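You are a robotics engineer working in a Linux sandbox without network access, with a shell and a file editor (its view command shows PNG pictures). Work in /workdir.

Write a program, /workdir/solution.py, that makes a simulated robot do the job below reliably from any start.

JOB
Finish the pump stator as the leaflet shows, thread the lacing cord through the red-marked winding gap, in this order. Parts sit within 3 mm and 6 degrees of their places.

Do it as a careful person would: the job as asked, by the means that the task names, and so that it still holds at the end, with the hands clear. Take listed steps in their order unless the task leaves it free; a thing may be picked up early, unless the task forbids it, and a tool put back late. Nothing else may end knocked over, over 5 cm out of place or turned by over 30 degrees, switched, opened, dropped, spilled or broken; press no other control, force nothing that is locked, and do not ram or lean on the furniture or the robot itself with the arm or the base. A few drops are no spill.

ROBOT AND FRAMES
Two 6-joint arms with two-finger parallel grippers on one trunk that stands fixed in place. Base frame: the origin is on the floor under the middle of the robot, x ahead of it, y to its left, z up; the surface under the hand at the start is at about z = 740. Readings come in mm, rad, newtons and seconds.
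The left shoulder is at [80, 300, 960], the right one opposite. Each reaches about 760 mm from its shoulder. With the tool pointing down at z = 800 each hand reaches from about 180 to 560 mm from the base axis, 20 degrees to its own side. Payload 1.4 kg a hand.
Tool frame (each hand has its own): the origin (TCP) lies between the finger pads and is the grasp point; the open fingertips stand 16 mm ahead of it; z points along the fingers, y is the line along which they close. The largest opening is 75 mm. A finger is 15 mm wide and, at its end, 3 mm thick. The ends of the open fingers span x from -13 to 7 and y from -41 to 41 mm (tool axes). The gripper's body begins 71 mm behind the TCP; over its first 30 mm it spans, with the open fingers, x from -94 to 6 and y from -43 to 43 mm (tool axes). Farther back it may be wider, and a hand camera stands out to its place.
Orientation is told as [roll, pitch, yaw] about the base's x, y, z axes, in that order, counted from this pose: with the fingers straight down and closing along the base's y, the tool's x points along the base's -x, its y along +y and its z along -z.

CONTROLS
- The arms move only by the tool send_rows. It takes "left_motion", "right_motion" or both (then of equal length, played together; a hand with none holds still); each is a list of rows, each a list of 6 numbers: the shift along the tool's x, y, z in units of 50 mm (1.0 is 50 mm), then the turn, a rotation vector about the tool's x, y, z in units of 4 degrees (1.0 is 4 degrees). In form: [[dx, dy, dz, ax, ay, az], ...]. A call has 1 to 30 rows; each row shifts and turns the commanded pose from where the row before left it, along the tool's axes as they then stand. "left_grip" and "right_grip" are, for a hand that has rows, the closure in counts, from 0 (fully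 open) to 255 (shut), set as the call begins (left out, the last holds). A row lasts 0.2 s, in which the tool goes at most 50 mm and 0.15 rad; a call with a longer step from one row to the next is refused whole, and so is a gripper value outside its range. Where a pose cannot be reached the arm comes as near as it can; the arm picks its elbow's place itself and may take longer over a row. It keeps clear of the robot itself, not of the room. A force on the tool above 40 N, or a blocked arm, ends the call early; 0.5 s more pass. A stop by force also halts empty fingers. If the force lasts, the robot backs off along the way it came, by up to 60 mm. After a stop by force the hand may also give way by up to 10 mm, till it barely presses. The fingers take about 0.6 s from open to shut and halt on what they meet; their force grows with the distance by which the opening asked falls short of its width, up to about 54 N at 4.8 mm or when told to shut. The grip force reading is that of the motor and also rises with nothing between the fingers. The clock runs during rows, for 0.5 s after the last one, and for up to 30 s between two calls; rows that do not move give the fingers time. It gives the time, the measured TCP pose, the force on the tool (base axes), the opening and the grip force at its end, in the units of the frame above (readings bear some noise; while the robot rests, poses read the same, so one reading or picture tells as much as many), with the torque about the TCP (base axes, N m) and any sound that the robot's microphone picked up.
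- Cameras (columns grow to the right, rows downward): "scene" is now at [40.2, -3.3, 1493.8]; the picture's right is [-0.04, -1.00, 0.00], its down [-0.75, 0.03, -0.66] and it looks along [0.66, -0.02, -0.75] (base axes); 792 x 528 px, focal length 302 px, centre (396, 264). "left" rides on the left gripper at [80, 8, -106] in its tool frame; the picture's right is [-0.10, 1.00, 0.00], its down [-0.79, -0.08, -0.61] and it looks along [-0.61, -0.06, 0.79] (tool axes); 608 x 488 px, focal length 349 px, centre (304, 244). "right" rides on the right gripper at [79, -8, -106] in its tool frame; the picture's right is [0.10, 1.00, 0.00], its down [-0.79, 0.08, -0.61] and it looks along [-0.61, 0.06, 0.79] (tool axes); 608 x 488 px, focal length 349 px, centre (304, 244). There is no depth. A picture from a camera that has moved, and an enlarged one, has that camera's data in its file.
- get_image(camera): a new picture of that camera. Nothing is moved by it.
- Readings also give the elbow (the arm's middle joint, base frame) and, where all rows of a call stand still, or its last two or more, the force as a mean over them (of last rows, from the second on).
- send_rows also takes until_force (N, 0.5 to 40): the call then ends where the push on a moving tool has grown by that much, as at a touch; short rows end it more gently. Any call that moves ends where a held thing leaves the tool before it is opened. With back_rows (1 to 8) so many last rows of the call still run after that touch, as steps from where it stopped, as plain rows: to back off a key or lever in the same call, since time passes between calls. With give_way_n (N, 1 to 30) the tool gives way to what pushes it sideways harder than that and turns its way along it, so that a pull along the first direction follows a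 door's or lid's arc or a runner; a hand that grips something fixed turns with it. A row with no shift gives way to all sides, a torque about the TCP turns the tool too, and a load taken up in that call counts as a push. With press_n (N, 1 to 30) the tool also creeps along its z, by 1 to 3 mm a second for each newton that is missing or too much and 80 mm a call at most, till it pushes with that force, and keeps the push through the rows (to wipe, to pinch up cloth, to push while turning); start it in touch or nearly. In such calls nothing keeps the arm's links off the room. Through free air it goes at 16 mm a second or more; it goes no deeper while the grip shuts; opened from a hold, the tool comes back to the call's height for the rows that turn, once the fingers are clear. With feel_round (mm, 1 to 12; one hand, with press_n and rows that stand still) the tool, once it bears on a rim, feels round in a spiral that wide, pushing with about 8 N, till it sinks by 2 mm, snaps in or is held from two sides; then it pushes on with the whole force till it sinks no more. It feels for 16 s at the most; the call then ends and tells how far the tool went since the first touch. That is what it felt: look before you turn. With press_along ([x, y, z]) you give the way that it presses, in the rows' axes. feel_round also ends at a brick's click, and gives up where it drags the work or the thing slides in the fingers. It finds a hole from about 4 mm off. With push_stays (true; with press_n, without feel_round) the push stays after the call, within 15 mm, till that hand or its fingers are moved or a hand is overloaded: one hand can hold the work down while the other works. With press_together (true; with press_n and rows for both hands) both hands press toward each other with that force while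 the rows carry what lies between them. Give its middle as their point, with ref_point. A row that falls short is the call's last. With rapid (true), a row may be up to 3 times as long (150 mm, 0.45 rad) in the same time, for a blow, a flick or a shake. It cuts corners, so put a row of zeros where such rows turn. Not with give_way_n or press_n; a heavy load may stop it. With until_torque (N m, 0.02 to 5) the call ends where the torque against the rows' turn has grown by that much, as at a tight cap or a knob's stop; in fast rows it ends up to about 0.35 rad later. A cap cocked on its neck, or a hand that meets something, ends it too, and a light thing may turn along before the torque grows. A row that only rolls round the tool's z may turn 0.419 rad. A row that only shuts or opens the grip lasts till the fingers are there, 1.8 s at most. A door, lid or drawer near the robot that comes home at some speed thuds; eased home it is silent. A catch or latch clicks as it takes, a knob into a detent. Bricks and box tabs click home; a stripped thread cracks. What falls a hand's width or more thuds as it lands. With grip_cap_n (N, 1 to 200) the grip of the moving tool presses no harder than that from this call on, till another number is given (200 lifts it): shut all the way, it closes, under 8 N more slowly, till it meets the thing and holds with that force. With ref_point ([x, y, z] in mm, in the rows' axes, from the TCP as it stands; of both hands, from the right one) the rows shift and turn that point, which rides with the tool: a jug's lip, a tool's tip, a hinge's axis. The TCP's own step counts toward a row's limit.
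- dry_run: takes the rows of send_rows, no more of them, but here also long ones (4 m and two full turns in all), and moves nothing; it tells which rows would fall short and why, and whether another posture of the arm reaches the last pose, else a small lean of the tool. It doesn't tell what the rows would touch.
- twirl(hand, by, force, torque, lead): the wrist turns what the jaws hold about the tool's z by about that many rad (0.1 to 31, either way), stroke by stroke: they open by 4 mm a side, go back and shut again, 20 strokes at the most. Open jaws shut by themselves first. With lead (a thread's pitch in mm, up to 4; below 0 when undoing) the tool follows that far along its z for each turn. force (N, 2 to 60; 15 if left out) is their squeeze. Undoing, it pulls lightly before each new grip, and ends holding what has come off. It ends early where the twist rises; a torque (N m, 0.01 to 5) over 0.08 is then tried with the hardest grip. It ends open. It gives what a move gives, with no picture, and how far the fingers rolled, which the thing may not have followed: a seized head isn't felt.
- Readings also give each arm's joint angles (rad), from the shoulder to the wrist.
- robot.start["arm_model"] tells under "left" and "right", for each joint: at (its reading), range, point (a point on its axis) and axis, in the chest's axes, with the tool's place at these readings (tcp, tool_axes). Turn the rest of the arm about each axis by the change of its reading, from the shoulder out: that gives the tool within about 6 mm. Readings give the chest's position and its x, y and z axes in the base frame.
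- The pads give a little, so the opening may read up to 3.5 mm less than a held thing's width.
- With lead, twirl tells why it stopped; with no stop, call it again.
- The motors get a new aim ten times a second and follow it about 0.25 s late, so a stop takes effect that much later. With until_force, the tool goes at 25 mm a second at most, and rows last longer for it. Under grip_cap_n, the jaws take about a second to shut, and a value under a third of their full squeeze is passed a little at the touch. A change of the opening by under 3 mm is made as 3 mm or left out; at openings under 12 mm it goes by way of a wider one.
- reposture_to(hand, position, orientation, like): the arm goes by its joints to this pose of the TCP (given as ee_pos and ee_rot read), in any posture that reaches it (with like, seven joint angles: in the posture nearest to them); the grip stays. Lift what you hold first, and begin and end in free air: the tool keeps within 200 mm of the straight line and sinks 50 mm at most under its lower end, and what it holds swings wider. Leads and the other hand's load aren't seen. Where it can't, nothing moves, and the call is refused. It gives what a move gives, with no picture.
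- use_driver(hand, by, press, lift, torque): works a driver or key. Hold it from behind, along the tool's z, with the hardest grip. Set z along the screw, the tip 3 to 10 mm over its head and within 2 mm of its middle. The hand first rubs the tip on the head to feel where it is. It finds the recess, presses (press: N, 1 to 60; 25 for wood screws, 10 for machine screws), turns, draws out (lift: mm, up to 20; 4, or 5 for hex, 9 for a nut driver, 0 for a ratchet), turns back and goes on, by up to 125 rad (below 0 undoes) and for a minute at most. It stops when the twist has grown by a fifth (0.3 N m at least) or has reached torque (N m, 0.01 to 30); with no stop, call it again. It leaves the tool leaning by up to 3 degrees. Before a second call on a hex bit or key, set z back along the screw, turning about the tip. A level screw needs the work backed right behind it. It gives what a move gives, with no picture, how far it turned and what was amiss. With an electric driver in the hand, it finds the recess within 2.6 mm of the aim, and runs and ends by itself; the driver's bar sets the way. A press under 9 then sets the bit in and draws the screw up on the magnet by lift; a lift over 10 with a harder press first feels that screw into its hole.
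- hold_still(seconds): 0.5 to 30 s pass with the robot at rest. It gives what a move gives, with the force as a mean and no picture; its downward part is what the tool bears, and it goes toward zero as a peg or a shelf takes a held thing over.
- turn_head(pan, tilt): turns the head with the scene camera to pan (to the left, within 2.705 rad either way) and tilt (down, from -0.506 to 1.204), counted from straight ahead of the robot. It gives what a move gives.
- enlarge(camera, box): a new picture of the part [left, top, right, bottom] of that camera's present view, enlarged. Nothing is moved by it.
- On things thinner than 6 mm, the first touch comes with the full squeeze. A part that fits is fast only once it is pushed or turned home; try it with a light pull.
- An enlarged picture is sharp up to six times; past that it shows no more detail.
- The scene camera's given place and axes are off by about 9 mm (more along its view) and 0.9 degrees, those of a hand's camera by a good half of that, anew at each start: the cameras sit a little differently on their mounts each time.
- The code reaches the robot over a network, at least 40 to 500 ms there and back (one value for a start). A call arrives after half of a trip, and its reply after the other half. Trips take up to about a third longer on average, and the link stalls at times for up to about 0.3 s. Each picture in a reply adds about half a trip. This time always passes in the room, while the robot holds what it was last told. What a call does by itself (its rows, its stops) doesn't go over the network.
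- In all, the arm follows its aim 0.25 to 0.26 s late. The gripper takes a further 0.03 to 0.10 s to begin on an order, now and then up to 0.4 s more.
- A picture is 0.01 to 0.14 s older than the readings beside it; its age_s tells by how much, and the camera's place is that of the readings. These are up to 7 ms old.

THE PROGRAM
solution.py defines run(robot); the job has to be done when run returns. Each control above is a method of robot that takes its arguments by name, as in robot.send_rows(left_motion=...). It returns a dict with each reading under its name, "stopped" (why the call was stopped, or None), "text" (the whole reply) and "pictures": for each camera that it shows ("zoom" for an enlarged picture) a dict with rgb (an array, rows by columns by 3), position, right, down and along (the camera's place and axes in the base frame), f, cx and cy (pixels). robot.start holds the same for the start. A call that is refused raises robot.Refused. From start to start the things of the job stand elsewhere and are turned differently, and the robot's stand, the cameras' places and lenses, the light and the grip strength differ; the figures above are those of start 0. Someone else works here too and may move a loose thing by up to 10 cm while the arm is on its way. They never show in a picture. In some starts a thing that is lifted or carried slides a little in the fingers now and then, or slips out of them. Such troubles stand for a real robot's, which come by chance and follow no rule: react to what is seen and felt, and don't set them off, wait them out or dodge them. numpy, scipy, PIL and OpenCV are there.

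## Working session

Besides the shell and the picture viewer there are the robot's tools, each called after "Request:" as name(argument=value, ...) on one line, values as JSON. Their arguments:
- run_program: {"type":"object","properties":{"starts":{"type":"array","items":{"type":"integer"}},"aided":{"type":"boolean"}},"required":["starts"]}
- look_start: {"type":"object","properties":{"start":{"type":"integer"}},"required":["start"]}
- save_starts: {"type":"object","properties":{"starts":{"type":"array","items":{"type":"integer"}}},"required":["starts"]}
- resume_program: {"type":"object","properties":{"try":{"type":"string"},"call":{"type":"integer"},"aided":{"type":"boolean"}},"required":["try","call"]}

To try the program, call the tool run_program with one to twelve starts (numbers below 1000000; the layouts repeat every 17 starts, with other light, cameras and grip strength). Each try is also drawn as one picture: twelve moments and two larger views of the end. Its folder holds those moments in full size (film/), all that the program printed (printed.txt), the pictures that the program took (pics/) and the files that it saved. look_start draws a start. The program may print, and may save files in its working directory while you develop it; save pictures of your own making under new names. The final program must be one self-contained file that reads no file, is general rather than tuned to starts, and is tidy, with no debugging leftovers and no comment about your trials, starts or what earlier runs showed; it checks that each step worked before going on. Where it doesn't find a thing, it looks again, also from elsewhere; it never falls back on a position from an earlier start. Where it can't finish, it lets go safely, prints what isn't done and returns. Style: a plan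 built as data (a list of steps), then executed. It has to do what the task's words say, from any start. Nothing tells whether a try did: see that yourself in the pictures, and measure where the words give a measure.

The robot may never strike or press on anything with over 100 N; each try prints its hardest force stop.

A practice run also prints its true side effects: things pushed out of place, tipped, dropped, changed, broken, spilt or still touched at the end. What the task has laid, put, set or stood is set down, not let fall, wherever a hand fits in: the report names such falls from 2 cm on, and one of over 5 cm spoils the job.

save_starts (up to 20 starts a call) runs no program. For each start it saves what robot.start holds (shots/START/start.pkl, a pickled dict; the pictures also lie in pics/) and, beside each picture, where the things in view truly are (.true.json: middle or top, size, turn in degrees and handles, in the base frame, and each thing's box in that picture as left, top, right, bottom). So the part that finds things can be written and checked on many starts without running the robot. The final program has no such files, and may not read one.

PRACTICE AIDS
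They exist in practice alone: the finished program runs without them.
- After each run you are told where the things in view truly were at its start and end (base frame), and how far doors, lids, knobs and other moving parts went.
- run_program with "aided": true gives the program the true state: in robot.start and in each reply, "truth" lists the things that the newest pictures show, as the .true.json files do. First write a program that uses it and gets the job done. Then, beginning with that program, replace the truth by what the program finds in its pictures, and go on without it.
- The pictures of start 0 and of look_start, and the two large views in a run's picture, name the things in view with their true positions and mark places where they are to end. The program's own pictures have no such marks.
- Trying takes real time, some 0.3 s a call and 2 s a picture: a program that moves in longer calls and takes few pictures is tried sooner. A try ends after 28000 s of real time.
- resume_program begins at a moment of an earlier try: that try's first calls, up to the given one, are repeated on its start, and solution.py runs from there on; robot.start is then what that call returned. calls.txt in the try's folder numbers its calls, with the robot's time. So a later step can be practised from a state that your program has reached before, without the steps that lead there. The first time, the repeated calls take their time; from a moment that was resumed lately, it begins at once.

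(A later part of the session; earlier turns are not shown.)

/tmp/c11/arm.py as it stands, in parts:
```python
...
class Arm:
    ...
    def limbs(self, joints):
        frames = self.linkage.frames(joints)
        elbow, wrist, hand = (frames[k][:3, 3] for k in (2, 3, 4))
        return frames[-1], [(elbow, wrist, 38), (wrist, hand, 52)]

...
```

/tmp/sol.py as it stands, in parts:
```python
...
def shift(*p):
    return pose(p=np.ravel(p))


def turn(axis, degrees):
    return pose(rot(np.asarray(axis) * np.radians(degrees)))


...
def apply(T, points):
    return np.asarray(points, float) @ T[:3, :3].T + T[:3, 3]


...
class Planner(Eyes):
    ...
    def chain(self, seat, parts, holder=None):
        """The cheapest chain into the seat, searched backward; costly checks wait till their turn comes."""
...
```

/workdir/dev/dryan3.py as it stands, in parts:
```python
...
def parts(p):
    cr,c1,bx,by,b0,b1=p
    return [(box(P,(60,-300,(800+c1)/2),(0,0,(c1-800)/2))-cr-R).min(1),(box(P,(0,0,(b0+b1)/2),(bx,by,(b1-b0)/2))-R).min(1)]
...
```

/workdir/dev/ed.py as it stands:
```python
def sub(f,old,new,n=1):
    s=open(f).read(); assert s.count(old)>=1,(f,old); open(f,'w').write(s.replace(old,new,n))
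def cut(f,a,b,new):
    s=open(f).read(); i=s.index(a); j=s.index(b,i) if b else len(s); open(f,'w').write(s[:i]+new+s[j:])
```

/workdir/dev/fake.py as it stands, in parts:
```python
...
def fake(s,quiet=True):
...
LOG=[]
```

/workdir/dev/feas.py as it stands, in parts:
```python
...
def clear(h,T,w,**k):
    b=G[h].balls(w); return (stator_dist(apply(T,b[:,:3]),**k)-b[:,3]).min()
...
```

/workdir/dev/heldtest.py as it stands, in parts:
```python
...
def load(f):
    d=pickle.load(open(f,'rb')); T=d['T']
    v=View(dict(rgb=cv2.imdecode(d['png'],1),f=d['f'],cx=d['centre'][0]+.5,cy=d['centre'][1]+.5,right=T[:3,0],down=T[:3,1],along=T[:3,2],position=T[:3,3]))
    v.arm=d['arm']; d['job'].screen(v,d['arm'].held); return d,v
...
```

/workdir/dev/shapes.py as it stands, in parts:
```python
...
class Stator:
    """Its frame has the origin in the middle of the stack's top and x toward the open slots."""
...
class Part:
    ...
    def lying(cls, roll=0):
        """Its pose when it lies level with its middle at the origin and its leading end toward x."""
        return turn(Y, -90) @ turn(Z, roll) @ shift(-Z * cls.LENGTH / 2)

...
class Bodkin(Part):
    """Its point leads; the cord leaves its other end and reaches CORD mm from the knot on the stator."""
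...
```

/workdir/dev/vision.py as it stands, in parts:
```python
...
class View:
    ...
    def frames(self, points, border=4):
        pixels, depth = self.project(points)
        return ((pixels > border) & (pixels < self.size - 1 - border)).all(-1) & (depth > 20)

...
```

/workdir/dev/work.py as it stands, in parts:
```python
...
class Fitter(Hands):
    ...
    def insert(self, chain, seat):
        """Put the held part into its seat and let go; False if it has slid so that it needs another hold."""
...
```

View /tmp/s.png

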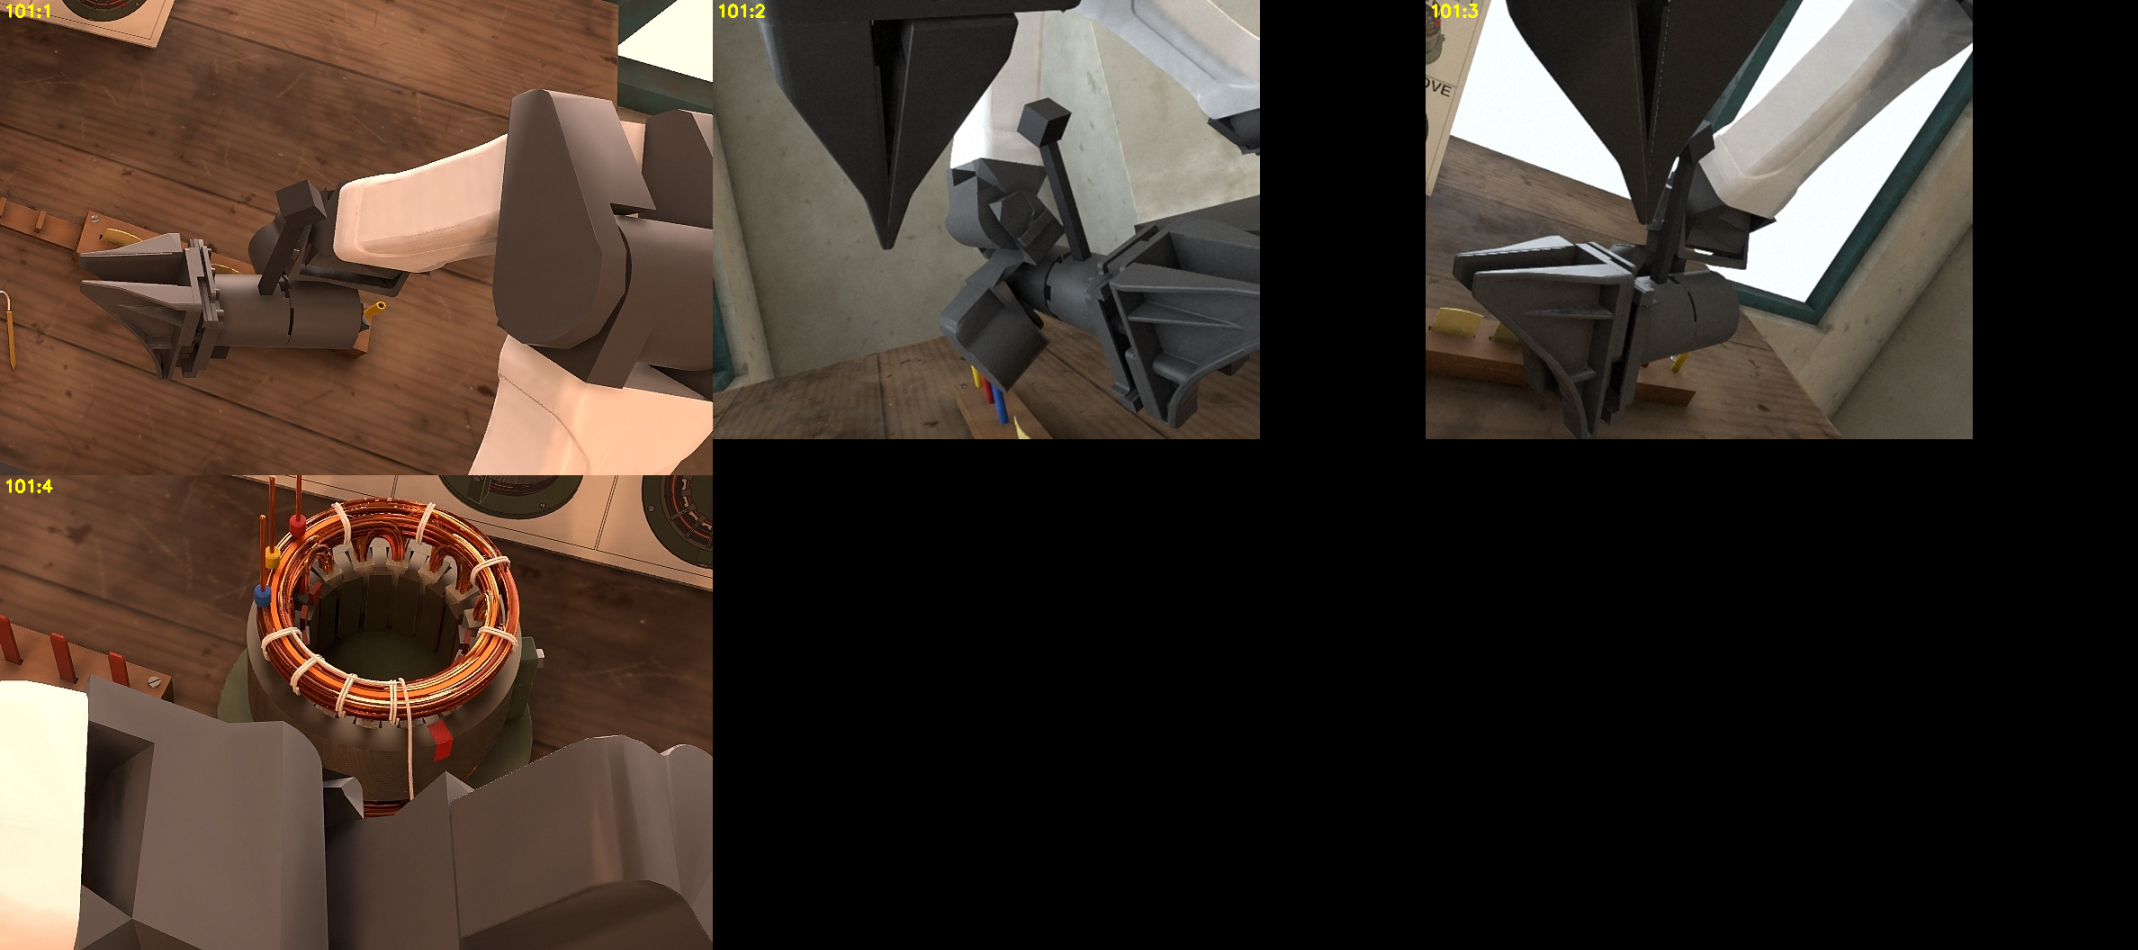

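```bash
cd /workdir/dev; ls ../shots | head -30 | tr '\n' ' '; cat > lf.py <<'E'
import json,glob,devlog
for s in range(17):
    for f in glob.glob(f'/workdir/shots/{s}/pics/*scene*.true.json'):
        d=json.load(open(f)); d=d if isinstance(d,list) else d.get('things',d)
        S=devlog.LAY[devlog.SOF[s]]
        for t in d:
            if 'leaflet' in t['name']: print(s,[round(t['middle'][0]-S[0]+5),round(t['middle'][1]-S[1]+5),t['middle'][2]-835],t['size'],t.get('turn'),t.get('turn_deg'))
E
./py lf.py; cat fake.py | head -70; sed -n '/^class Planner/,$p' grips.py
```

```text
0 1 10 11 12 13 14 15 16 173 2 3 4 5 6 7 8 9 """an offline Job for a layout, with nominal parts"""
import pickle,builtins,devlog,time
devlog.STATE['offline']=True
from job import *
class R:
    Refused=KeyError
def fake(s,quiet=True):
    if quiet: builtins.log=lambda *a,**k: LOG.append(a)
    r=R(); r.start=pickle.load(open(f'/workdir/shots/{s}/start.pkl','rb')); job=Job(r)
    S=np.array(devlog.LAY[devlog.SOF[s]])-5
    job.calibration.move_base(inv(shift(S[0],S[1],835)))
    P=lambda k,x,y:k(shift(x,y,BENCH+k.FOOT),True)
    job.parts=[P(BlueSleeve,-70,-390),P(YellowSleeve,-70,-464),P(RedSleeve,-70,-427),*[P(Separator,-70,y) for y in(-245,-293,-341)],*[P(Wedge,-49,140+36*k) for k in range(6)]]
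    job.racks={f:[(np.r_[p.T[:2,3],BENCH+p.RACK/2],np.array([25,28,p.RACK/2])) for p in job.parts if isinstance(p,f)] for f in(Wedge,Separator,Sleeve)}
    job.racks[Separator]+=[(np.array([-70,-245,BENCH])+m,np.array(h)) for m,h in Separator.RACK_END]
    for a in job.arms: a.read=job.parked(a); a.told=a.read.copy()
    return job
LOG=[]
class Planner(Eyes):
    """Finds a chain of holds, from hand to hand if need be, that takes a part into its seat."""

    BACK_OFF, HOVER, APPROACH = 35.0, 11.0, 40.0
    HANDOVER = 25.0

    def __init__(self, robot):
        super().__init__(robot)
        self.stances, self.meetings, self.finger_gaps = {}, {}, {}

    def room_at(self, arm, T, opening, part):
        return self.clearance(arm, arm.joints_for(T), opening, (part,), False)

    def delivery_cost(self, arm, hold, seat, way, part):
        """The cost of leading a part to this pose with this hold, and the lift at which to let it go."""
        mouth = seat.over(way, seat.STROKE)
        gap = self.room_at(arm, seat.over(way, seat.DROP) @ hold.T, hold.width + 3, part)
        for lift in (0, self.HOVER) if gap > 0.3 else ():
            gap = min(gap, self.room_at(arm, seat.over(mouth, lift) @ hold.T, hold.width, part))
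        unseen = hidden(mouth[None, :3, 3] + seat.out * 2, (mouth @ hold.T @ arm.mount)[:3, 3], self.stator.solid).any()
        options = [(np.inf, None)]
        for lift in np.arange(seat.DROP, seat.LEAST - 0.1, -3.0):
            T = seat.over(way, lift) @ hold.T
            gap = min(gap, self.room_at(arm, T, hold.width + 3, part)) if gap > 0.3 else gap
            if gap <= 0.3 or arm.spare(T) < 4:
                break
            options.append((8 * unseen + (lift - seat.LEAST) / 2 + scarce(gap, 3.8, 16), lift))
        return min(options, key=lambda option: option[0])

    def pick_poses(self, tool):
        return np.array([tool, tool @ shift(-Z * self.BACK_OFF), shift(Z * 45) @ tool])

    def pick_cost(self, arm, T, hold, part):
        gap = self.room_at(arm, T @ hold.T, hold.width, part)
        for tool in self.pick_poses(T @ hold.T)[:2] if gap > 0 else ():
            gap = min(gap, self.room_at(arm, tool, hold.opening, part))
        return scarce(gap + 0.5, 6, 6) if gap > 0 else np.inf

    def handover_cost(self, giver, given, taken):
        gap = self.finger_gap(giver, given, giver.partner, taken)
        return scarce(gap, 12, 50) if gap > 3 and self.meeting(giver, given, taken) is not None else np.inf

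    def finger_gap(self, giver, given, taker, taken):
        """The least gap between two hands that hold the same part, or come to it or leave it."""
        key = giver.name, given, taken
        if key not in self.finger_gaps:
            gaps = []
            for first, one, second, other in ((giver, given, taker, taken), (taker, taken, giver, given)):
                for back, opening in ((0, one.width), (0, one.opening), (self.BACK_OFF / 2, one.opening)):
                    if min(gaps, default=1) > 0:
                        balls = first.gripper.balls(opening)[::2]
                        points = apply(inv(other.T) @ one.T @ shift(-Z * back), balls[:, :3])
                        gaps.append((second.gripper.distance(points, other.width) - balls[:, 3]).min())
            self.finger_gaps[key] = min(gaps)
        return self.finger_gaps[key]

    def meeting(self, giver, given, taken):
        """A pose of the giver's tool, low over the bench's free middle, at which the other hand can take over."""
        key = giver.name, given, taken
        if key not in self.meetings:
            self.meetings[key] = self.find_meeting(giver, given, giver.partner, taken)
        return self.meetings[key]

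    def find_meeting(self, giver, given, taker, taken):
        if giver.name not in self.stances:
            middle = (giver.linkage.root[:3, 3] + taker.linkage.root[:3, 3]) / 2
            tools = np.tile(HERE, (40000, 1, 1))
            tools[:, :3, :3] = Rotation.from_quat(self.chance.normal(size=(len(tools), 4))).as_matrix()
            tools[:, :3, 3] = self.chance.uniform((-230, middle[1] - 70, 10), (-130, middle[1] + 70, 150), (len(tools), 3))
            self.stances[giver.name] = tools[np.minimum(giver.spare(tools), giver.spare(tools @ shift(-Z * self.BACK_OFF))) > 20]
        tools = self.stances[giver.name]
        others = tools @ inv(given.T) @ taken.T
        spares = np.min([giver.spare(tools), taker.spare(others), taker.spare(others @ shift(-Z * self.BACK_OFF))], 0)
        merits = np.minimum(spares, 45) - tools[:, 2, 3] / 8
        for k in [k for k in np.argsort(-merits)[:25] if spares[k] > 14]:
            own, other = giver.joints_for(tools[k]), taker.joints_for(others[k])
            if (min(self.clearance(arm, joints, 25, carrying=False) for arm, joints in ((giver, own), (taker, other))) > 25
                    and self.elbow_room(giver, own, other, (given.opening, taken.opening)) > 1):
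                return tools[k]
        return None

    def chain(self, seat, parts, holder=None):
        """The cheapest chain into the seat, searched backward; costly checks wait till their turn comes."""
        holds = {arm: holds_for(seat.kind) + [arm.hold] * (arm is holder) for arm in self.arms}
        queue, order, settled = [], itertools.count(), set()

        def offer(cost, chain, check=None):
            if cost < np.inf:
                heapq.heappush(queue, (cost, next(order), chain, check))

        ways = np.array([way for way, _ in seat.ways])
        for arm in self.arms:
            for hold in holds[arm]:
                spares = np.min([arm.spare(seat.over(ways, lift) @ hold.T) for lift in (seat.DROP, seat.STROKE + self.APPROACH)], 0)
                for (way, cost), spare in zip(seat.ways, spares):
                    if spare > 4 and abs((way @ hold.T)[2, 1]) < 0.5:
                        offer(hold.cost + cost + scarce(spare, 45, 60), Chain([(arm, hold)], way), "delivery")
        while queue:
            cost, _, chain, check = heapq.heappop(queue)
            arm, hold = chain.links[0]
            if check == "pick":
                offer(cost + self.pick_cost(arm, chain.start, hold, chain.part), chain)
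            elif chain.part:
                log("chain", cost, [(arm.name, holds[arm].index(hold)) for arm, hold in chain.links], chain.lift)
                return chain
            elif (arm, hold) in settled:
                continue
            elif check == "delivery":
                extra, lift = self.delivery_cost(arm, hold, seat, chain.way, holder and holder.held)
                offer(cost + extra, chain._replace(lift=lift))
            elif check == "handover":
                offer(cost + self.handover_cost(arm, hold, chain.links[1][1]), chain)
            else:
                settled.add((arm, hold))
                if arm is holder and hold is holder.hold:
                    offer(cost, chain._replace(part=holder.held))
                for part in [] if holder else parts:
                    for T in part.twins():
                        spare = arm.spare(self.pick_poses(T @ hold.T)).min()
                        if spare > 6:
                            offer(cost + scarce(spare, 45, 60), chain._replace(part=part, start=T), "pick")
                for before in holds[arm.partner] if len(chain.links) < 4 else ():
                    if before.T[:3, 2] @ hold.T[:3, 2] < 0.2:
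                        offer(cost + self.HANDOVER + before.cost,
                              chain._replace(links=[(arm.partner, before)] + chain.links), "handover")
        return NoneTraceback (most recent call last):
  File "/workdir/dev/lf.py", line 7, in <module>
    if 'leaflet' in t['name']: print(s,[round(t['middle'][0]-S[0]+5),round(t['middle'][1]-S[1]+5),t['middle'][2]-835],t['size'],t.get('turn'),t.get('turn_deg'))
                                              ~^^^^^^^^^^
KeyError: 'middle'
```

```bash
cd /workdir/dev; cat > lf.py <<'E'
import json,glob,devlog
for s in range(17):
    for f in glob.glob(f'/workdir/shots/{s}/pics/*.true.json'):
        d=json.load(open(f)); d=d if isinstance(d,list) else d.get('things',d)
        S=devlog.LAY[devlog.SOF[s]]
        for t in d:
            if 'leaflet' in t['name']: print(s,S,{k:v for k,v in t.items() if k not in('name','box')})
E
./py lf.py | cut -c1-200
```

```text
7 (500, 150) {'centre': [764.0, 241.0, 873.0], 'size': [420.0, 193.0, 265.0], 'yaw': -82.0, 'tilt': 0, 'foot_top_z': [740.0, 1005.0]}
7 (500, 150) {'centre': [764.0, 241.0, 873.0], 'size': [420.0, 193.0, 265.0], 'yaw': -82.0, 'tilt': 0, 'foot_top_z': [740.0, 1005.0]}
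7 (500, 150) {'centre': [764.0, 241.0, 873.0], 'size': [420.0, 193.0, 265.0], 'yaw': -82.0, 'tilt': 0, 'foot_top_z': [740.0, 1005.0]}
16 (500, 150) {'centre': [758.0, 133.0, 873.0], 'size': [420.0, 193.0, 265.0], 'yaw': -85.0, 'tilt': 0, 'foot_top_z': [740.0, 1005.0]}
16 (500, 150) {'centre': [758.0, 133.0, 873.0], 'size': [420.0, 193.0, 265.0], 'yaw': -85.0, 'tilt': 0, 'foot_top_z': [740.0, 1005.0]}
16 (500, 150) {'centre': [758.0, 133.0, 873.0], 'size': [420.0, 193.0, 265.0], 'yaw': -85.0, 'tilt': 0, 'foot_top_z': [740.0, 1005.0]}
```

```bash
cd /workdir/dev; nproc; cat > chains.py <<'E'
import sys
from fake import *
import multiprocessing as mp
def one(s):
    job=fake(s); out=[]
    seats=[*map(Slot,Stator.OPEN_SLOTS[::-1]),*map(Pocket,Stator.POCKETS),*map(Lead,(RedSleeve,YellowSleeve,BlueSleeve)),Gap()]
    job.parts.append(Bodkin(shift(-71,-150,BENCH+15.5)@turn(Z,90)@Bodkin.lying()))
    for seat in seats:
        LOG.clear()
        c=job.chain(seat,[p for p in job.parts if isinstance(p,seat.kind) and not p.seated])
        if c is None: out.append('NONE'); continue
        l=[a for a in LOG if a[0]=='chain'][0]
        out.append(f"{l[1]:.0f}{''.join(n[0] for n,_ in l[2])}")
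        c.part.T,c.part.seated=seat.T,True
    return s,out
if __name__=='__main__':
    with mp.Pool(4) as p:
        for s,o in p.map(one,[0,1,2,3,6,7,10,11]): print(s,*o)
E
time ./py chains.py
python3 - <<'E'
import sys; sys.path.insert(0,'.')
from ed import *
sub('arm.py','''[(elbow, wrist, 38), (wrist, hand, 52)]''','''[(elbow, wrist, 38), (wrist, hand, 52), (hand, apply(frames[4], -X * 64), 38)]''')
E
./py chains.py
```

```text
2
0 89lrlr 19l 4l 3l 3l 4l 53rl 56rlr 6r 4r 4r 2r 12r
1 17r 5l 3l 3l 3l 3l 18l 6r 2r 2r 2r 1r 12r
2 3r 7r 4l 3l 3l 3l 18l 5r 3r 1r 1r 0r 12r
3 6r 21r 7l 5l 4l 5l 53rl 55rlr 3r 3r 3r 1r 12r
6 87lrlr 3l 3l 3l 3l 3l 15l 10r 3r 4r 3r 2r 12r
7 3l 3l 3l 3l 3l 3l 2l 7r 1r 2l 3r 0l 12r
10 3r 3r 5r 4l 3l 4l 25l 5r 5r 0r 0r 0r 12r
11 4r 5r 17r 7l 6l 7l 58rl 12r 7r 2r 2r 0r 12r
0 89lrlr 19l 4l 3l 3l 4l 53rl 56rlr 6r 4r 4r 2r 12r
1 17r 5l 3l 3l 3l 3l 18l 6r 2r 2r 2r 1r 12r
2 3r 7r 4l 3l 3l 3l 18l 5r 3r 1r 1r 0r 12r
3 6r 21r 7l 5l 4l 5l 53rl 55rlr 3r 3r 3r 1r 12r
6 87lrlr 3l 3l 3l 3l 3l 15l 10r 3r 4r 3r 2r 12r
7 3l 3l 3l 3l 3l 3l 6l 7r 1r 2l 3r 0l 12r
10 3r 3r 5r 4l 3l 4l 25l 5r 5r 0r 0r 0r 12r
11 4r 5r 17r 7l 6l 7l 58rl 12r 7r 2r 2r 0r 12r
real	1m35.660s
user	3m5.854s
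sys	0m0.255s
```

```bash
cd /workdir/dev; rm -rf ../runs/0{58,59,60,61,62}_*/{ov,cp,pics}; cat > drive.json <<'E'
{"all":{"limit":9000,"light":1,"skip":[5,6,7,8,9,10,11,12,13,14,15,16]}}
E
du -sh /workdir
```

```text
771M	/workdir
```

Request:
run_program(starts=[84,101,118,322,0,18,19,20,7,134,27,23], aided=true)

```text
start 84: the program ran to its end; ended at 557 s after 210 calls; force stops 0; side effects: none; picture: runs/063_start84/film.png
truly, at the start (base frame, mm): slot wedge middle [446.0, 465.0, 779.0], turned -90.0 degrees; slot wedge middle [446.0, 429.0, 779.0], turned -90.0 degrees; slot wedge middle [446.0, 393.0, 779.0], turned -90.0 degrees; slot wedge middle [446.0, 357.0, 779.0], turned -90.0 degrees; slot wedge middle [446.0, 321.0, 779.0], turned -90.0 degrees; slot wedge middle [446.0, 285.0, 779.0], turned -90.0 degrees; phase separator middle [425.0, -100.0, 766.0], turned -90.0 degrees; phase separator middle [425.0, -148.0, 766.0], turned -90.0 degrees; phase separator middle [425.0, -196.0, 766.0], turned -90.0 degrees; red lead sleeve middle [425.0, -282.0, 782.0], turned -90.0 degrees; yellow lead sleeve middle [425.0, -319.0, 782.0], turned -90.0 degrees; blue lead sleeve middle [425.0, -245.0, 782.0], turned -90.0 degrees; lacing cord middle [406.0, 47.0, 772.0]; red-marked winding gap top [454.0, 104.0, 843.0], turned -45.0 degrees; lacing bodkin middle [443.0, -6.0, 742.0], turned -90.0 degrees; blue patch lead middle [500.0, 649.0, 743.0]
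truly, at the end (base frame, mm): slot wedge middle [446.0, 465.0, 779.0], turned -90.0 degrees; slot wedge middle [446.0, 429.0, 779.0], turned -90.0 degrees; slot wedge middle [446.0, 393.0, 779.0], turned -90.0 degrees; slot wedge middle [446.0, 357.0, 779.0], turned -90.0 degrees; slot wedge middle [446.0, 321.0, 779.0], turned -90.0 degrees; slot wedge middle [446.0, 285.0, 779.0], turned -90.0 degrees; phase separator middle [425.0, -100.0, 766.0], turned -90.0 degrees; phase separator middle [425.0, -148.0, 766.0], turned -90.0 degrees; phase separator middle [425.0, -196.0, 766.0], turned -90.0 degrees; red lead sleeve middle [425.0, -282.0, 782.0], turned -90.0 degrees; yellow lead sleeve middle [425.0, -319.0, 782.0], turned -90.0 degrees; blue lead sleeve middle [425.0, -245.0, 782.0], turned -90.0 degrees; lacing cord middle [417.0, 129.0, 823.0]; red-marked winding gap top [454.0, 104.0, 843.0], turned -45.0 degrees; yellow patch lead middle [400.0, 649.0, 743.0]; lacing bodkin middle [385.0, 213.0, 742.0], turned -134.0 degrees

start 101: the program ran to its end; ended at 534 s after 202 calls; force stops 0; side effects: none; picture: runs/063_start101/film.png
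truly, at the start (base frame, mm): slot wedge middle [446.0, 465.0, 779.0], turned -90.0 degrees; slot wedge middle [446.0, 429.0, 779.0], turned -90.0 degrees; slot wedge middle [446.0, 393.0, 779.0], turned -90.0 degrees; slot wedge middle [446.0, 357.0, 779.0], turned -90.0 degrees; slot wedge middle [446.0, 321.0, 779.0], turned -90.0 degrees; slot wedge middle [446.0, 285.0, 779.0], turned -90.0 degrees; phase separator middle [425.0, -100.0, 766.0], turned -90.0 degrees; phase separator middle [425.0, -148.0, 766.0], turned -90.0 degrees; phase separator middle [425.0, -196.0, 766.0], turned -90.0 degrees; red lead sleeve middle [425.0, -282.0, 782.0], turned -90.0 degrees; yellow lead sleeve middle [425.0, -319.0, 782.0], turned -90.0 degrees; blue lead sleeve middle [425.0, -245.0, 782.0], turned -90.0 degrees; lacing cord middle [406.0, 47.0, 772.0]; red-marked winding gap top [454.0, 104.0, 843.0], turned -45.0 degrees; lacing bodkin middle [443.0, -6.0, 742.0], turned -90.0 degrees; pump stator leaflet middle [758.0, 133.0, 873.0], turned -85.0 degrees
truly, at the end (base frame, mm): slot wedge middle [446.0, 465.0, 779.0], turned -90.0 degrees; slot wedge middle [446.0, 429.0, 779.0], turned -90.0 degrees; slot wedge middle [446.0, 393.0, 779.0], turned -90.0 degrees; slot wedge middle [446.0, 357.0, 779.0], turned -90.0 degrees; slot wedge middle [446.0, 321.0, 779.0], turned -90.0 degrees; slot wedge middle [446.0, 285.0, 779.0], turned -90.0 degrees; phase separator middle [425.0, -100.0, 766.0], turned -90.0 degrees; phase separator middle [425.0, -148.0, 766.0], turned -90.0 degrees; phase separator middle [425.0, -196.0, 766.0], turned -90.0 degrees; red lead sleeve middle [425.0, -282.0, 782.0], turned -90.0 degrees; yellow lead sleeve middle [425.0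, -319.0, 782.0], turned -90.0 degrees; blue lead sleeve middle [425.0, -245.0, 782.0], turned -90.0 degrees; lacing cord middle [419.0, 128.0, 823.0]; red-marked winding gap top [454.0, 104.0, 843.0], turned -45.0 degrees; yellow patch lead middle [400.0, 649.0, 743.0]; lacing bodkin middle [382.0, 217.0, 741.0], turned -118.0 degrees

start 118: the program ran to its end; ended at 502 s after 203 calls; force stops 0; side effects: none; picture: runs/063_start118/film.png
truly, at the start (base frame, mm): slot wedge middle [446.0, 465.0, 779.0], turned -90.0 degrees; slot wedge middle [446.0, 429.0, 779.0], turned -90.0 degrees; slot wedge middle [446.0, 393.0, 779.0], turned -90.0 degrees; slot wedge middle [446.0, 357.0, 779.0], turned -90.0 degrees; slot wedge middle [446.0, 321.0, 779.0], turned -90.0 degrees; slot wedge middle [446.0, 285.0, 779.0], turned -90.0 degrees; phase separator middle [425.0, -100.0, 766.0], turned -90.0 degrees; phase separator middle [425.0, -148.0, 766.0], turned -90.0 degrees; phase separator middle [425.0, -196.0, 766.0], turned -90.0 degrees; red lead sleeve middle [425.0, -282.0, 782.0], turned -90.0 degrees; yellow lead sleeve middle [425.0, -319.0, 782.0], turned -90.0 degrees; blue lead sleeve middle [425.0, -245.0, 782.0], turned -90.0 degrees; lacing cord middle [406.0, 47.0, 772.0]; red-marked winding gap top [454.0, 104.0, 843.0], turned -45.0 degrees; lacing bodkin middle [443.0, -6.0, 742.0], turned -90.0 degrees; yellow patch lead middle [400.0, 649.0, 743.0]
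truly, at the end (base frame, mm): slot wedge middle [446.0, 465.0, 779.0], turned -90.0 degrees; slot wedge middle [446.0, 429.0, 779.0], turned -90.0 degrees; slot wedge middle [446.0, 393.0, 779.0], turned -90.0 degrees; slot wedge middle [446.0, 357.0, 779.0], turned -90.0 degrees; slot wedge middle [446.0, 321.0, 779.0], turned -90.0 degrees; slot wedge middle [446.0, 285.0, 779.0], turned -90.0 degrees; phase separator middle [425.0, -100.0, 766.0], turned -90.0 degrees; phase separator middle [425.0, -148.0, 766.0], turned -90.0 degrees; phase separator middle [425.0, -196.0, 766.0], turned -90.0 degrees; red lead sleeve middle [425.0, -282.0, 782.0], turned -90.0 degrees; yellow lead sleeve middle [425.0, -319.0, 782.0], turned -90.0 degrees; blue lead sleeve middle [425.0, -245.0, 782.0], turned -90.0 degrees; lacing cord middle [416.0, 130.0, 823.0]; red-marked winding gap top [454.0, 104.0, 843.0], turned -45.0 degrees; yellow patch lead middle [400.0, 649.0, 743.0]; lacing bodkin middle [385.0, 216.0, 742.0], turned -133.0 degrees

start 322: the program ran to its end; ended at 480 s after 200 calls; force stops 0; side effects: none; picture: runs/063_start322/film.png
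truly, at the start (base frame, mm): slot wedge middle [446.0, 465.0, 779.0], turned -90.0 degrees; slot wedge middle [446.0, 429.0, 779.0], turned -90.0 degrees; slot wedge middle [446.0, 393.0, 779.0], turned -90.0 degrees; slot wedge middle [446.0, 357.0, 779.0], turned -90.0 degrees; slot wedge middle [446.0, 321.0, 779.0], turned -90.0 degrees; slot wedge middle [446.0, 285.0, 779.0], turned -90.0 degrees; phase separator middle [425.0, -100.0, 766.0], turned -90.0 degrees; phase separator middle [425.0, -148.0, 766.0], turned -90.0 degrees; phase separator middle [425.0, -196.0, 766.0], turned -90.0 degrees; red lead sleeve middle [425.0, -282.0, 782.0], turned -90.0 degrees; yellow lead sleeve middle [425.0, -319.0, 782.0], turned -90.0 degrees; blue lead sleeve middle [425.0, -245.0, 782.0], turned -90.0 degrees; lacing cord middle [406.0, 47.0, 772.0]; red-marked winding gap top [454.0, 104.0, 843.0], turned -45.0 degrees; lacing bodkin middle [443.0, -6.0, 742.0], turned -90.0 degrees; blue patch lead middle [500.0, 649.0, 743.0]
truly, at the end (base frame, mm): slot wedge middle [446.0, 465.0, 779.0], turned -90.0 degrees; slot wedge middle [446.0, 429.0, 779.0], turned -90.0 degrees; slot wedge middle [446.0, 393.0, 779.0], turned -90.0 degrees; slot wedge middle [446.0, 357.0, 779.0], turned -90.0 degrees; slot wedge middle [446.0, 321.0, 779.0], turned -90.0 degrees; slot wedge middle [446.0, 285.0, 779.0], turned -90.0 degrees; phase separator middle [425.0, -100.0, 766.0], turned -90.0 degrees; phase separator middle [425.0, -148.0, 766.0], turned -90.0 degrees; phase separator middle [425.0, -196.0, 766.0], turned -90.0 degrees; red lead sleeve middle [425.0, -282.0, 782.0], turned -90.0 degrees; yellow lead sleeve middle [425.0, -319.0, 782.0], turned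 -90.0 degrees; blue lead sleeve middle [425.0, -245.0, 782.0], turned -90.0 degrees; lacing cord middle [417.0, 130.0, 823.0]; red-marked winding gap top [454.0, 104.0, 843.0], turned -45.0 degrees; yellow patch lead middle [400.0, 649.0, 743.0]; lacing bodkin middle [385.0, 214.0, 742.0], turned -133.0 degrees

start 0: the program ran to its end; ended at 345 s after 157 calls; force stops 0; side effects: none; picture: runs/063_start0/film.png
truly, at the start (base frame, mm): slot wedge middle [546.0, 365.0, 779.0], turned -90.0 degrees; slot wedge middle [546.0, 329.0, 779.0], turned -90.0 degrees; slot wedge middle [546.0, 293.0, 779.0], turned -90.0 degrees; slot wedge middle [546.0, 257.0, 779.0], turned -90.0 degrees; slot wedge middle [546.0, 221.0, 779.0], turned -90.0 degrees; slot wedge middle [546.0, 185.0, 779.0], turned -90.0 degrees; phase separator middle [525.0, -200.0, 766.0], turned -90.0 degrees; phase separator middle [525.0, -248.0, 766.0], turned -90.0 degrees; phase separator middle [525.0, -296.0, 766.0], turned -90.0 degrees; blue lead sleeve middle [525.0, -345.0, 782.0], turned -90.0 degrees; lacing cord middle [500.0, -54.0, 772.0]; red-marked winding gap top [554.0, 4.0, 843.0], turned -45.0 degrees; lacing bodkin middle [517.0, -105.0, 755.0], turned -91.0 degrees; yellow patch lead middle [500.0, 549.0, 743.0]; blue patch lead middle [600.0, 549.0, 743.0]; blue plug middle [626.0, 660.0, 746.0], turned 0.0 degrees
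truly, at the end (base frame, mm): slot wedge middle [546.0, 365.0, 779.0], turned -90.0 degrees; slot wedge middle [546.0, 329.0, 779.0], turned -90.0 degrees; slot wedge middle [546.0, 293.0, 779.0], turned -90.0 degrees; slot wedge middle [546.0, 257.0, 779.0], turned -90.0 degrees; slot wedge middle [546.0, 221.0, 779.0], turned -90.0 degrees; slot wedge middle [546.0, 185.0, 779.0], turned -90.0 degrees; phase separator middle [525.0, -200.0, 766.0], turned -90.0 degrees; phase separator middle [525.0, -248.0, 766.0], turned -90.0 degrees; phase separator middle [525.0, -296.0, 766.0], turned -90.0 degrees; red lead sleeve middle [525.0, -382.0, 782.0], turned -90.0 degrees; yellow lead sleeve middle [525.0, -419.0, 782.0], turned -90.0 degrees; blue lead sleeve middle [525.0, -345.0, 782.0], turned -90.0 degrees; lacing cord middle [519.0, 35.0, 823.0]; red-marked winding gap top [554.0, 4.0, 843.0], turned -45.0 degrees; yellow patch lead middle [500.0, 549.0, 743.0]; yellow plug middle [474.0, 660.0, 746.0], turned 0.0 degrees

start 18: the program ran to its end; ended at 350 s after 165 calls; force stops 0; side effects: none; picture: runs/063_start18/film.png
truly, at the start (base frame, mm): slot wedge middle [496.0, 365.0, 779.0], turned -90.0 degrees; slot wedge middle [496.0, 329.0, 779.0], turned -90.0 degrees; slot wedge middle [496.0, 293.0, 779.0], turned -90.0 degrees; slot wedge middle [496.0, 257.0, 779.0], turned -90.0 degrees; slot wedge middle [496.0, 221.0, 779.0], turned -90.0 degrees; slot wedge middle [496.0, 185.0, 779.0], turned -90.0 degrees; phase separator middle [475.0, -200.0, 766.0], turned -90.0 degrees; phase separator middle [475.0, -248.0, 766.0], turned -90.0 degrees; phase separator middle [475.0, -296.0, 766.0], turned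 -90.0 degrees; red lead sleeve middle [475.0, -382.0, 782.0], turned -90.0 degrees; yellow lead sleeve middle [475.0, -419.0, 782.0], turned -90.0 degrees; blue lead sleeve middle [475.0, -345.0, 782.0], turned -90.0 degrees; lacing cord middle [454.0, -55.0, 772.0]; red-marked winding gap top [504.0, 4.0, 843.0], turned -45.0 degrees; lacing bodkin middle [488.0, -113.0, 746.0], turned -91.0 degrees; yellow patch lead middle [450.0, 549.0, 743.0]
truly, at the end (base frame, mm): slot wedge middle [496.0, 365.0, 779.0], turned -90.0 degrees; slot wedge middle [496.0, 329.0, 779.0], turned -90.0 degrees; slot wedge middle [496.0, 293.0, 779.0], turned -90.0 degrees; slot wedge middle [496.0, 257.0, 779.0], turned -90.0 degrees; slot wedge middle [496.0, 221.0, 779.0], turned -90.0 degrees; slot wedge middle [496.0, 185.0, 779.0], turned -90.0 degrees; phase separator middle [475.0, -200.0, 766.0], turned -90.0 degrees; phase separator middle [475.0, -248.0, 766.0], turned -90.0 degrees; phase separator middle [475.0, -296.0, 766.0], turned -90.0 degrees; red lead sleeve middle [475.0, -382.0, 782.0], turned -90.0 degrees; yellow lead sleeve middle [475.0, -419.0, 782.0], turned -90.0 degrees; blue lead sleeve middle [475.0, -345.0, 782.0], turned -90.0 degrees; lacing cord middle [471.0, 27.0, 823.0]; red-marked winding gap top [504.0, 4.0, 843.0], turned -45.0 degrees; yellow patch lead middle [450.0, 549.0, 743.0]; yellow plug middle [424.0, 660.0, 746.0], turned 0.0 degrees

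start 19: the program ran to its end; ended at 425 s after 162 calls; force stops 0; side effects: none; picture: runs/063_start19/film.png
truly, at the start (base frame, mm): slot wedge middle [496.0, 315.0, 779.0], turned -90.0 degrees; slot wedge middle [496.0, 279.0, 779.0], turned -90.0 degrees; slot wedge middle [496.0, 243.0, 779.0], turned -90.0 degrees; slot wedge middle [496.0, 207.0, 779.0], turned -90.0 degrees; slot wedge middle [496.0, 171.0, 779.0], turned -90.0 degrees; slot wedge middle [496.0, 135.0, 779.0], turned -90.0 degrees; phase separator middle [475.0, -250.0, 766.0], turned -90.0 degrees; phase separator middle [475.0, -298.0, 766.0], turned -90.0 degrees; phase separator middle [475.0, -346.0, 766.0], turned -90.0 degrees; red lead sleeve middle [475.0, -432.0, 782.0], turned -90.0 degrees; yellow lead sleeve middle [475.0, -469.0, 782.0], turned -90.0 degrees; lacing cord middle [453.0, -103.0, 772.0]; red-marked winding gap top [504.0, -46.0, 843.0], turned -45.0 degrees; lacing bodkin middle [481.0, -153.0, 755.0], turned -86.0 degrees; yellow patch lead middle [450.0, 499.0, 743.0]; blue patch lead middle [550.0, 499.0, 743.0]
truly, at the end (base frame, mm): slot wedge middle [496.0, 315.0, 779.0], turned -90.0 degrees; slot wedge middle [496.0, 279.0, 779.0], turned -90.0 degrees; slot wedge middle [496.0, 243.0, 779.0], turned -90.0 degrees; slot wedge middle [496.0, 207.0, 779.0], turned -90.0 degrees; slot wedge middle [496.0, 171.0, 779.0], turned -90.0 degrees; slot wedge middle [496.0, 135.0, 779.0], turned -90.0 degrees; phase separator middle [475.0, -250.0, 766.0], turned -90.0 degrees; phase separator middle [475.0, -298.0, 766.0], turned -90.0 degrees; phase separator middle [475.0, -346.0, 766.0], turned -90.0 degrees; red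 lead sleeve middle [475.0, -432.0, 782.0], turned -90.0 degrees; yellow lead sleeve middle [475.0, -469.0, 782.0], turned -90.0 degrees; blue lead sleeve middle [475.0, -395.0, 782.0], turned -90.0 degrees; lacing cord middle [473.0, -17.0, 823.0]; red-marked winding gap top [504.0, -46.0, 843.0], turned -45.0 degrees; yellow patch lead middle [450.0, 499.0, 743.0]; yellow plug middle [424.0, 610.0, 746.0], turned 0.0 degrees

start 20: the program ran to its end; ended at 462 s after 187 calls; force stops 0; side effects: none; picture: runs/063_start20/film.png
truly, at the start (base frame, mm): slot wedge middle [546.0, 315.0, 779.0], turned -90.0 degrees; slot wedge middle [546.0, 279.0, 779.0], turned -90.0 degrees; slot wedge middle [546.0, 243.0, 779.0], turned -90.0 degrees; slot wedge middle [546.0, 207.0, 779.0], turned -90.0 degrees; slot wedge middle [546.0, 171.0, 779.0], turned -90.0 degrees; slot wedge middle [546.0, 135.0, 779.0], turned -90.0 degrees; phase separator middle [525.0, -250.0, 766.0], turned -90.0 degrees; phase separator middle [525.0, -298.0, 766.0], turned -90.0 degrees; phase separator middle [525.0, -346.0, 766.0], turned -90.0 degrees; red lead sleeve middle [525.0, -432.0, 782.0], turned -90.0 degrees; yellow lead sleeve middle [525.0, -469.0, 782.0], turned -90.0 degrees; blue lead sleeve middle [525.0, -395.0, 782.0], turned -90.0 degrees; lacing cord middle [503.0, -104.0, 772.0]; red-marked winding gap top [554.0, -46.0, 843.0], turned -45.0 degrees; yellow patch lead middle [500.0, 499.0, 743.0]; blue patch lead middle [600.0, 499.0, 743.0]
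truly, at the end (base frame, mm): slot wedge middle [546.0, 315.0, 779.0], turned -90.0 degrees; slot wedge middle [546.0, 279.0, 779.0], turned -90.0 degrees; slot wedge middle [546.0, 243.0, 779.0], turned -90.0 degrees; slot wedge middle [546.0, 207.0, 779.0], turned -90.0 degrees; slot wedge middle [546.0, 171.0, 779.0], turned -90.0 degrees; slot wedge middle [546.0, 135.0, 779.0], turned -90.0 degrees; phase separator middle [525.0, -250.0, 766.0], turned -90.0 degrees; phase separator middle [525.0, -298.0, 766.0], turned -90.0 degrees; phase separator middle [525.0, -346.0, 766.0], turned -90.0 degrees; red lead sleeve middle [525.0, -432.0, 782.0], turned -90.0 degrees; yellow lead sleeve middle [525.0, -469.0, 782.0], turned -90.0 degrees; blue lead sleeve middle [525.0, -395.0, 782.0], turned -90.0 degrees; lacing cord middle [518.0, -13.0, 824.0]; red-marked winding gap top [554.0, -46.0, 843.0], turned -45.0 degrees; yellow patch lead middle [500.0, 499.0, 743.0]; yellow plug middle [474.0, 610.0, 746.0], turned 0.0 degrees

start 7: the program ran to its end; ended at 374 s after 158 calls; force stops 0; side effects: none; picture: runs/063_start7/film.png
truly, at the start (base frame, mm): slot wedge middle [446.0, 465.0, 779.0], turned -90.0 degrees; slot wedge middle [446.0, 429.0, 779.0], turned -90.0 degrees; slot wedge middle [446.0, 393.0, 779.0], turned -90.0 degrees; slot wedge middle [446.0, 357.0, 779.0], turned -90.0 degrees; slot wedge middle [446.0, 321.0, 779.0], turned -90.0 degrees; slot wedge middle [446.0, 285.0, 779.0], turned -90.0 degrees; phase separator middle [425.0, -100.0, 766.0], turned -90.0 degrees; phase separator middle [425.0, -148.0, 766.0], turned -90.0 degrees; phase separator middle [425.0, -196.0, 766.0], turned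 -90.0 degrees; red lead sleeve middle [425.0, -282.0, 782.0], turned -90.0 degrees; yellow lead sleeve middle [425.0, -319.0, 782.0], turned -90.0 degrees; blue lead sleeve middle [425.0, -245.0, 782.0], turned -90.0 degrees; lacing cord middle [400.0, 45.0, 773.0]; red-marked winding gap top [454.0, 104.0, 843.0], turned -45.0 degrees; lacing bodkin middle [419.0, -19.0, 755.0], turned -89.0 degrees; pump stator leaflet middle [764.0, 241.0, 873.0], turned -82.0 degrees
truly, at the end (base frame, mm): slot wedge middle [446.0, 465.0, 779.0], turned -90.0 degrees; slot wedge middle [446.0, 429.0, 779.0], turned -90.0 degrees; slot wedge middle [446.0, 393.0, 779.0], turned -90.0 degrees; slot wedge middle [446.0, 357.0, 779.0], turned -90.0 degrees; slot wedge middle [446.0, 321.0, 779.0], turned -90.0 degrees; slot wedge middle [446.0, 285.0, 779.0], turned -90.0 degrees; phase separator middle [425.0, -100.0, 766.0], turned -90.0 degrees; phase separator middle [425.0, -148.0, 766.0], turned -90.0 degrees; phase separator middle [425.0, -196.0, 766.0], turned -90.0 degrees; red lead sleeve middle [425.0, -282.0, 782.0], turned -90.0 degrees; yellow lead sleeve middle [425.0, -319.0, 782.0], turned -90.0 degrees; blue lead sleeve middle [425.0, -245.0, 782.0], turned -90.0 degrees; lacing cord middle [417.0, 128.0, 822.0]; red-marked winding gap top [454.0, 104.0, 843.0], turned -45.0 degrees; yellow patch lead middle [400.0, 649.0, 743.0]; lacing bodkin middle [384.0, 213.0, 741.0], turned -134.0 degrees

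start 134: the program ran to its end; ended at 1364 s after 591 calls; force stops 0; side effects: none; picture: runs/063_start134/film.png
truly, at the start (base frame, mm): slot wedge middle [496.0, 365.0, 779.0], turned -90.0 degrees; slot wedge middle [496.0, 329.0, 779.0], turned -90.0 degrees; slot wedge middle [496.0, 293.0, 779.0], turned -90.0 degrees; slot wedge middle [496.0, 257.0, 779.0], turned -90.0 degrees; slot wedge middle [496.0, 221.0, 779.0], turned -90.0 degrees; slot wedge middle [496.0, 185.0, 779.0], turned -90.0 degrees; phase separator middle [475.0, -200.0, 766.0], turned -90.0 degrees; phase separator middle [475.0, -248.0, 766.0], turned -90.0 degrees; phase separator middle [475.0, -296.0, 766.0], turned -90.0 degrees; red lead sleeve middle [475.0, -382.0, 782.0], turned -90.0 degrees; yellow lead sleeve middle [475.0, -419.0, 782.0], turned -90.0 degrees; blue lead sleeve middle [475.0, -345.0, 782.0], turned -90.0 degrees; lacing cord middle [451.0, -55.0, 773.0]; red-marked winding gap top [504.0, 4.0, 843.0], turned -45.0 degrees; lacing bodkin middle [473.0, -118.0, 754.0], turned -88.0 degrees; yellow patch lead middle [450.0, 549.0, 743.0]
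truly, at the end (base frame, mm): slot wedge middle [496.0, 365.0, 779.0], turned -90.0 degrees; slot wedge middle [496.0, 329.0, 779.0], turned -90.0 degrees; slot wedge middle [496.0, 293.0, 779.0], turned -90.0 degrees; slot wedge middle [496.0, 257.0, 779.0], turned -90.0 degrees; slot wedge middle [496.0, 221.0, 779.0], turned -90.0 degrees; slot wedge middle [496.0, 185.0, 779.0], turned -90.0 degrees; phase separator middle [475.0, -200.0, 766.0], turned -90.0 degrees; phase separator middle [475.0, -248.0, 766.0], turned -90.0 degrees; phase separator middle [475.0, -296.0, 766.0], turned -90.0 degrees; red lead sleeve middle [475.0, -382.0, 782.0], turned -90.0 degrees; yellow lead sleeve middle [475.0, -419.0, 782.0], turned -90.0 degrees; blue lead sleeve middle [475.0, -345.0, 782.0], turned -90.0 degrees; lacing cord middle [471.0, -6.0, 797.0]; red-marked winding gap top [504.0, 4.0, 843.0], turned -45.0 degrees; yellow patch lead middle [450.0, 549.0, 743.0]; yellow plug middle [424.0, 660.0, 746.0], turned 0.0 degrees
gave up drawing the bodkin out of the gap the lacing bodkin is not where it should be

start 27: the program ran to its end; ended at 327 s after 154 calls; force stops 0; side effects: none; picture: runs/063_start27/film.png
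truly, at the start (base frame, mm): slot wedge middle [496.0, 265.0, 779.0], turned -90.0 degrees; slot wedge middle [496.0, 229.0, 779.0], turned -90.0 degrees; slot wedge middle [496.0, 193.0, 779.0], turned -90.0 degrees; slot wedge middle [496.0, 157.0, 779.0], turned -90.0 degrees; slot wedge middle [496.0, 121.0, 779.0], turned -90.0 degrees; slot wedge middle [496.0, 85.0, 779.0], turned -90.0 degrees; phase separator middle [475.0, -300.0, 766.0], turned -90.0 degrees; phase separator middle [475.0, -348.0, 766.0], turned -90.0 degrees; phase separator middle [475.0, -396.0, 766.0], turned -90.0 degrees; red lead sleeve middle [475.0, -482.0, 782.0], turned -90.0 degrees; yellow lead sleeve middle [475.0, -519.0, 782.0], turned -90.0 degrees; blue lead sleeve middle [475.0, -445.0, 782.0], turned -90.0 degrees; lacing cord middle [451.0, -154.0, 772.0]; red-marked winding gap top [504.0, -96.0, 843.0], turned -45.0 degrees; yellow patch lead middle [450.0, 449.0, 743.0]; blue patch lead middle [550.0, 449.0, 743.0]
truly, at the end (base frame, mm): slot wedge middle [496.0, 265.0, 779.0], turned -90.0 degrees; slot wedge middle [496.0, 229.0, 779.0], turned -90.0 degrees; slot wedge middle [496.0, 193.0, 779.0], turned -90.0 degrees; slot wedge middle [496.0, 157.0, 779.0], turned -90.0 degrees; slot wedge middle [496.0, 121.0, 779.0], turned -90.0 degrees; slot wedge middle [496.0, 85.0, 779.0], turned -90.0 degrees; phase separator middle [475.0, -300.0, 766.0], turned -90.0 degrees; phase separator middle [475.0, -348.0, 766.0], turned -90.0 degrees; phase separator middle [475.0, -396.0, 766.0], turned -90.0 degrees; red lead sleeve middle [475.0, -482.0, 782.0], turned -90.0 degrees; yellow lead sleeve middle [475.0, -519.0, 782.0], turned -90.0 degrees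; blue lead sleeve middle [475.0, -445.0, 782.0], turned -90.0 degrees; lacing cord middle [475.0, -70.0, 824.0]; red-marked winding gap top [504.0, -96.0, 843.0], turned -45.0 degrees; yellow patch lead middle [450.0, 449.0, 743.0]; yellow plug middle [424.0, 560.0, 746.0], turned 0.0 degrees

start 23: the program ran to its end; ended at 449 s after 166 calls; force stops 0; side effects: none; picture: runs/063_start23/film.png
truly, at the start (base frame, mm): slot wedge middle [496.0, 415.0, 779.0], turned -90.0 degrees; slot wedge middle [496.0, 379.0, 779.0], turned -90.0 degrees; slot wedge middle [496.0, 343.0, 779.0], turned -90.0 degrees; slot wedge middle [496.0, 307.0, 779.0], turned -90.0 degrees; slot wedge middle [496.0, 271.0, 779.0], turned -90.0 degrees; slot wedge middle [496.0, 235.0, 779.0], turned -90.0 degrees; phase separator middle [475.0, -150.0, 766.0], turned -90.0 degrees; phase separator middle [475.0, -198.0, 766.0], turned -90.0 degrees; phase separator middle [475.0, -246.0, 766.0], turned -90.0 degrees; red lead sleeve middle [475.0, -332.0, 782.0], turned -90.0 degrees; yellow lead sleeve middle [475.0, -369.0, 782.0], turned -90.0 degrees; blue lead sleeve middle [475.0, -295.0, 782.0], turned -90.0 degrees; lacing cord middle [451.0, -5.0, 772.0]; red-marked winding gap top [504.0, 54.0, 843.0], turned -45.0 degrees; yellow patch lead middle [450.0, 599.0, 743.0]; yellow plug middle [424.0, 710.0, 746.0], turned 0.0 degrees
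truly, at the end (base frame, mm): slot wedge middle [496.0, 415.0, 779.0], turned -90.0 degrees; slot wedge middle [496.0, 379.0, 779.0], turned -90.0 degrees; slot wedge middle [496.0, 343.0, 779.0], turned -90.0 degrees; slot wedge middle [496.0, 307.0, 779.0], turned -90.0 degrees; slot wedge middle [496.0, 271.0, 779.0], turned -90.0 degrees; slot wedge middle [496.0, 235.0, 779.0], turned -90.0 degrees; phase separator middle [475.0, -150.0, 766.0], turned -90.0 degrees; phase separator middle [475.0, -198.0, 766.0], turned -90.0 degrees; phase separator middle [475.0, -246.0, 766.0], turned -90.0 degrees; red lead sleeve middle [475.0, -332.0, 782.0], turned -90.0 degrees; yellow lead sleeve middle [475.0, -369.0, 782.0], turned -90.0 degrees; blue lead sleeve middle [475.0, -295.0, 782.0], turned -90.0 degrees; lacing cord middle [471.0, 77.0, 823.0]; red-marked winding gap top [504.0, 54.0, 843.0], turned -45.0 degrees; yellow patch lead middle [450.0, 599.0, 743.0]; yellow plug middle [424.0, 710.0, 746.0], turned 0.0 degrees
```

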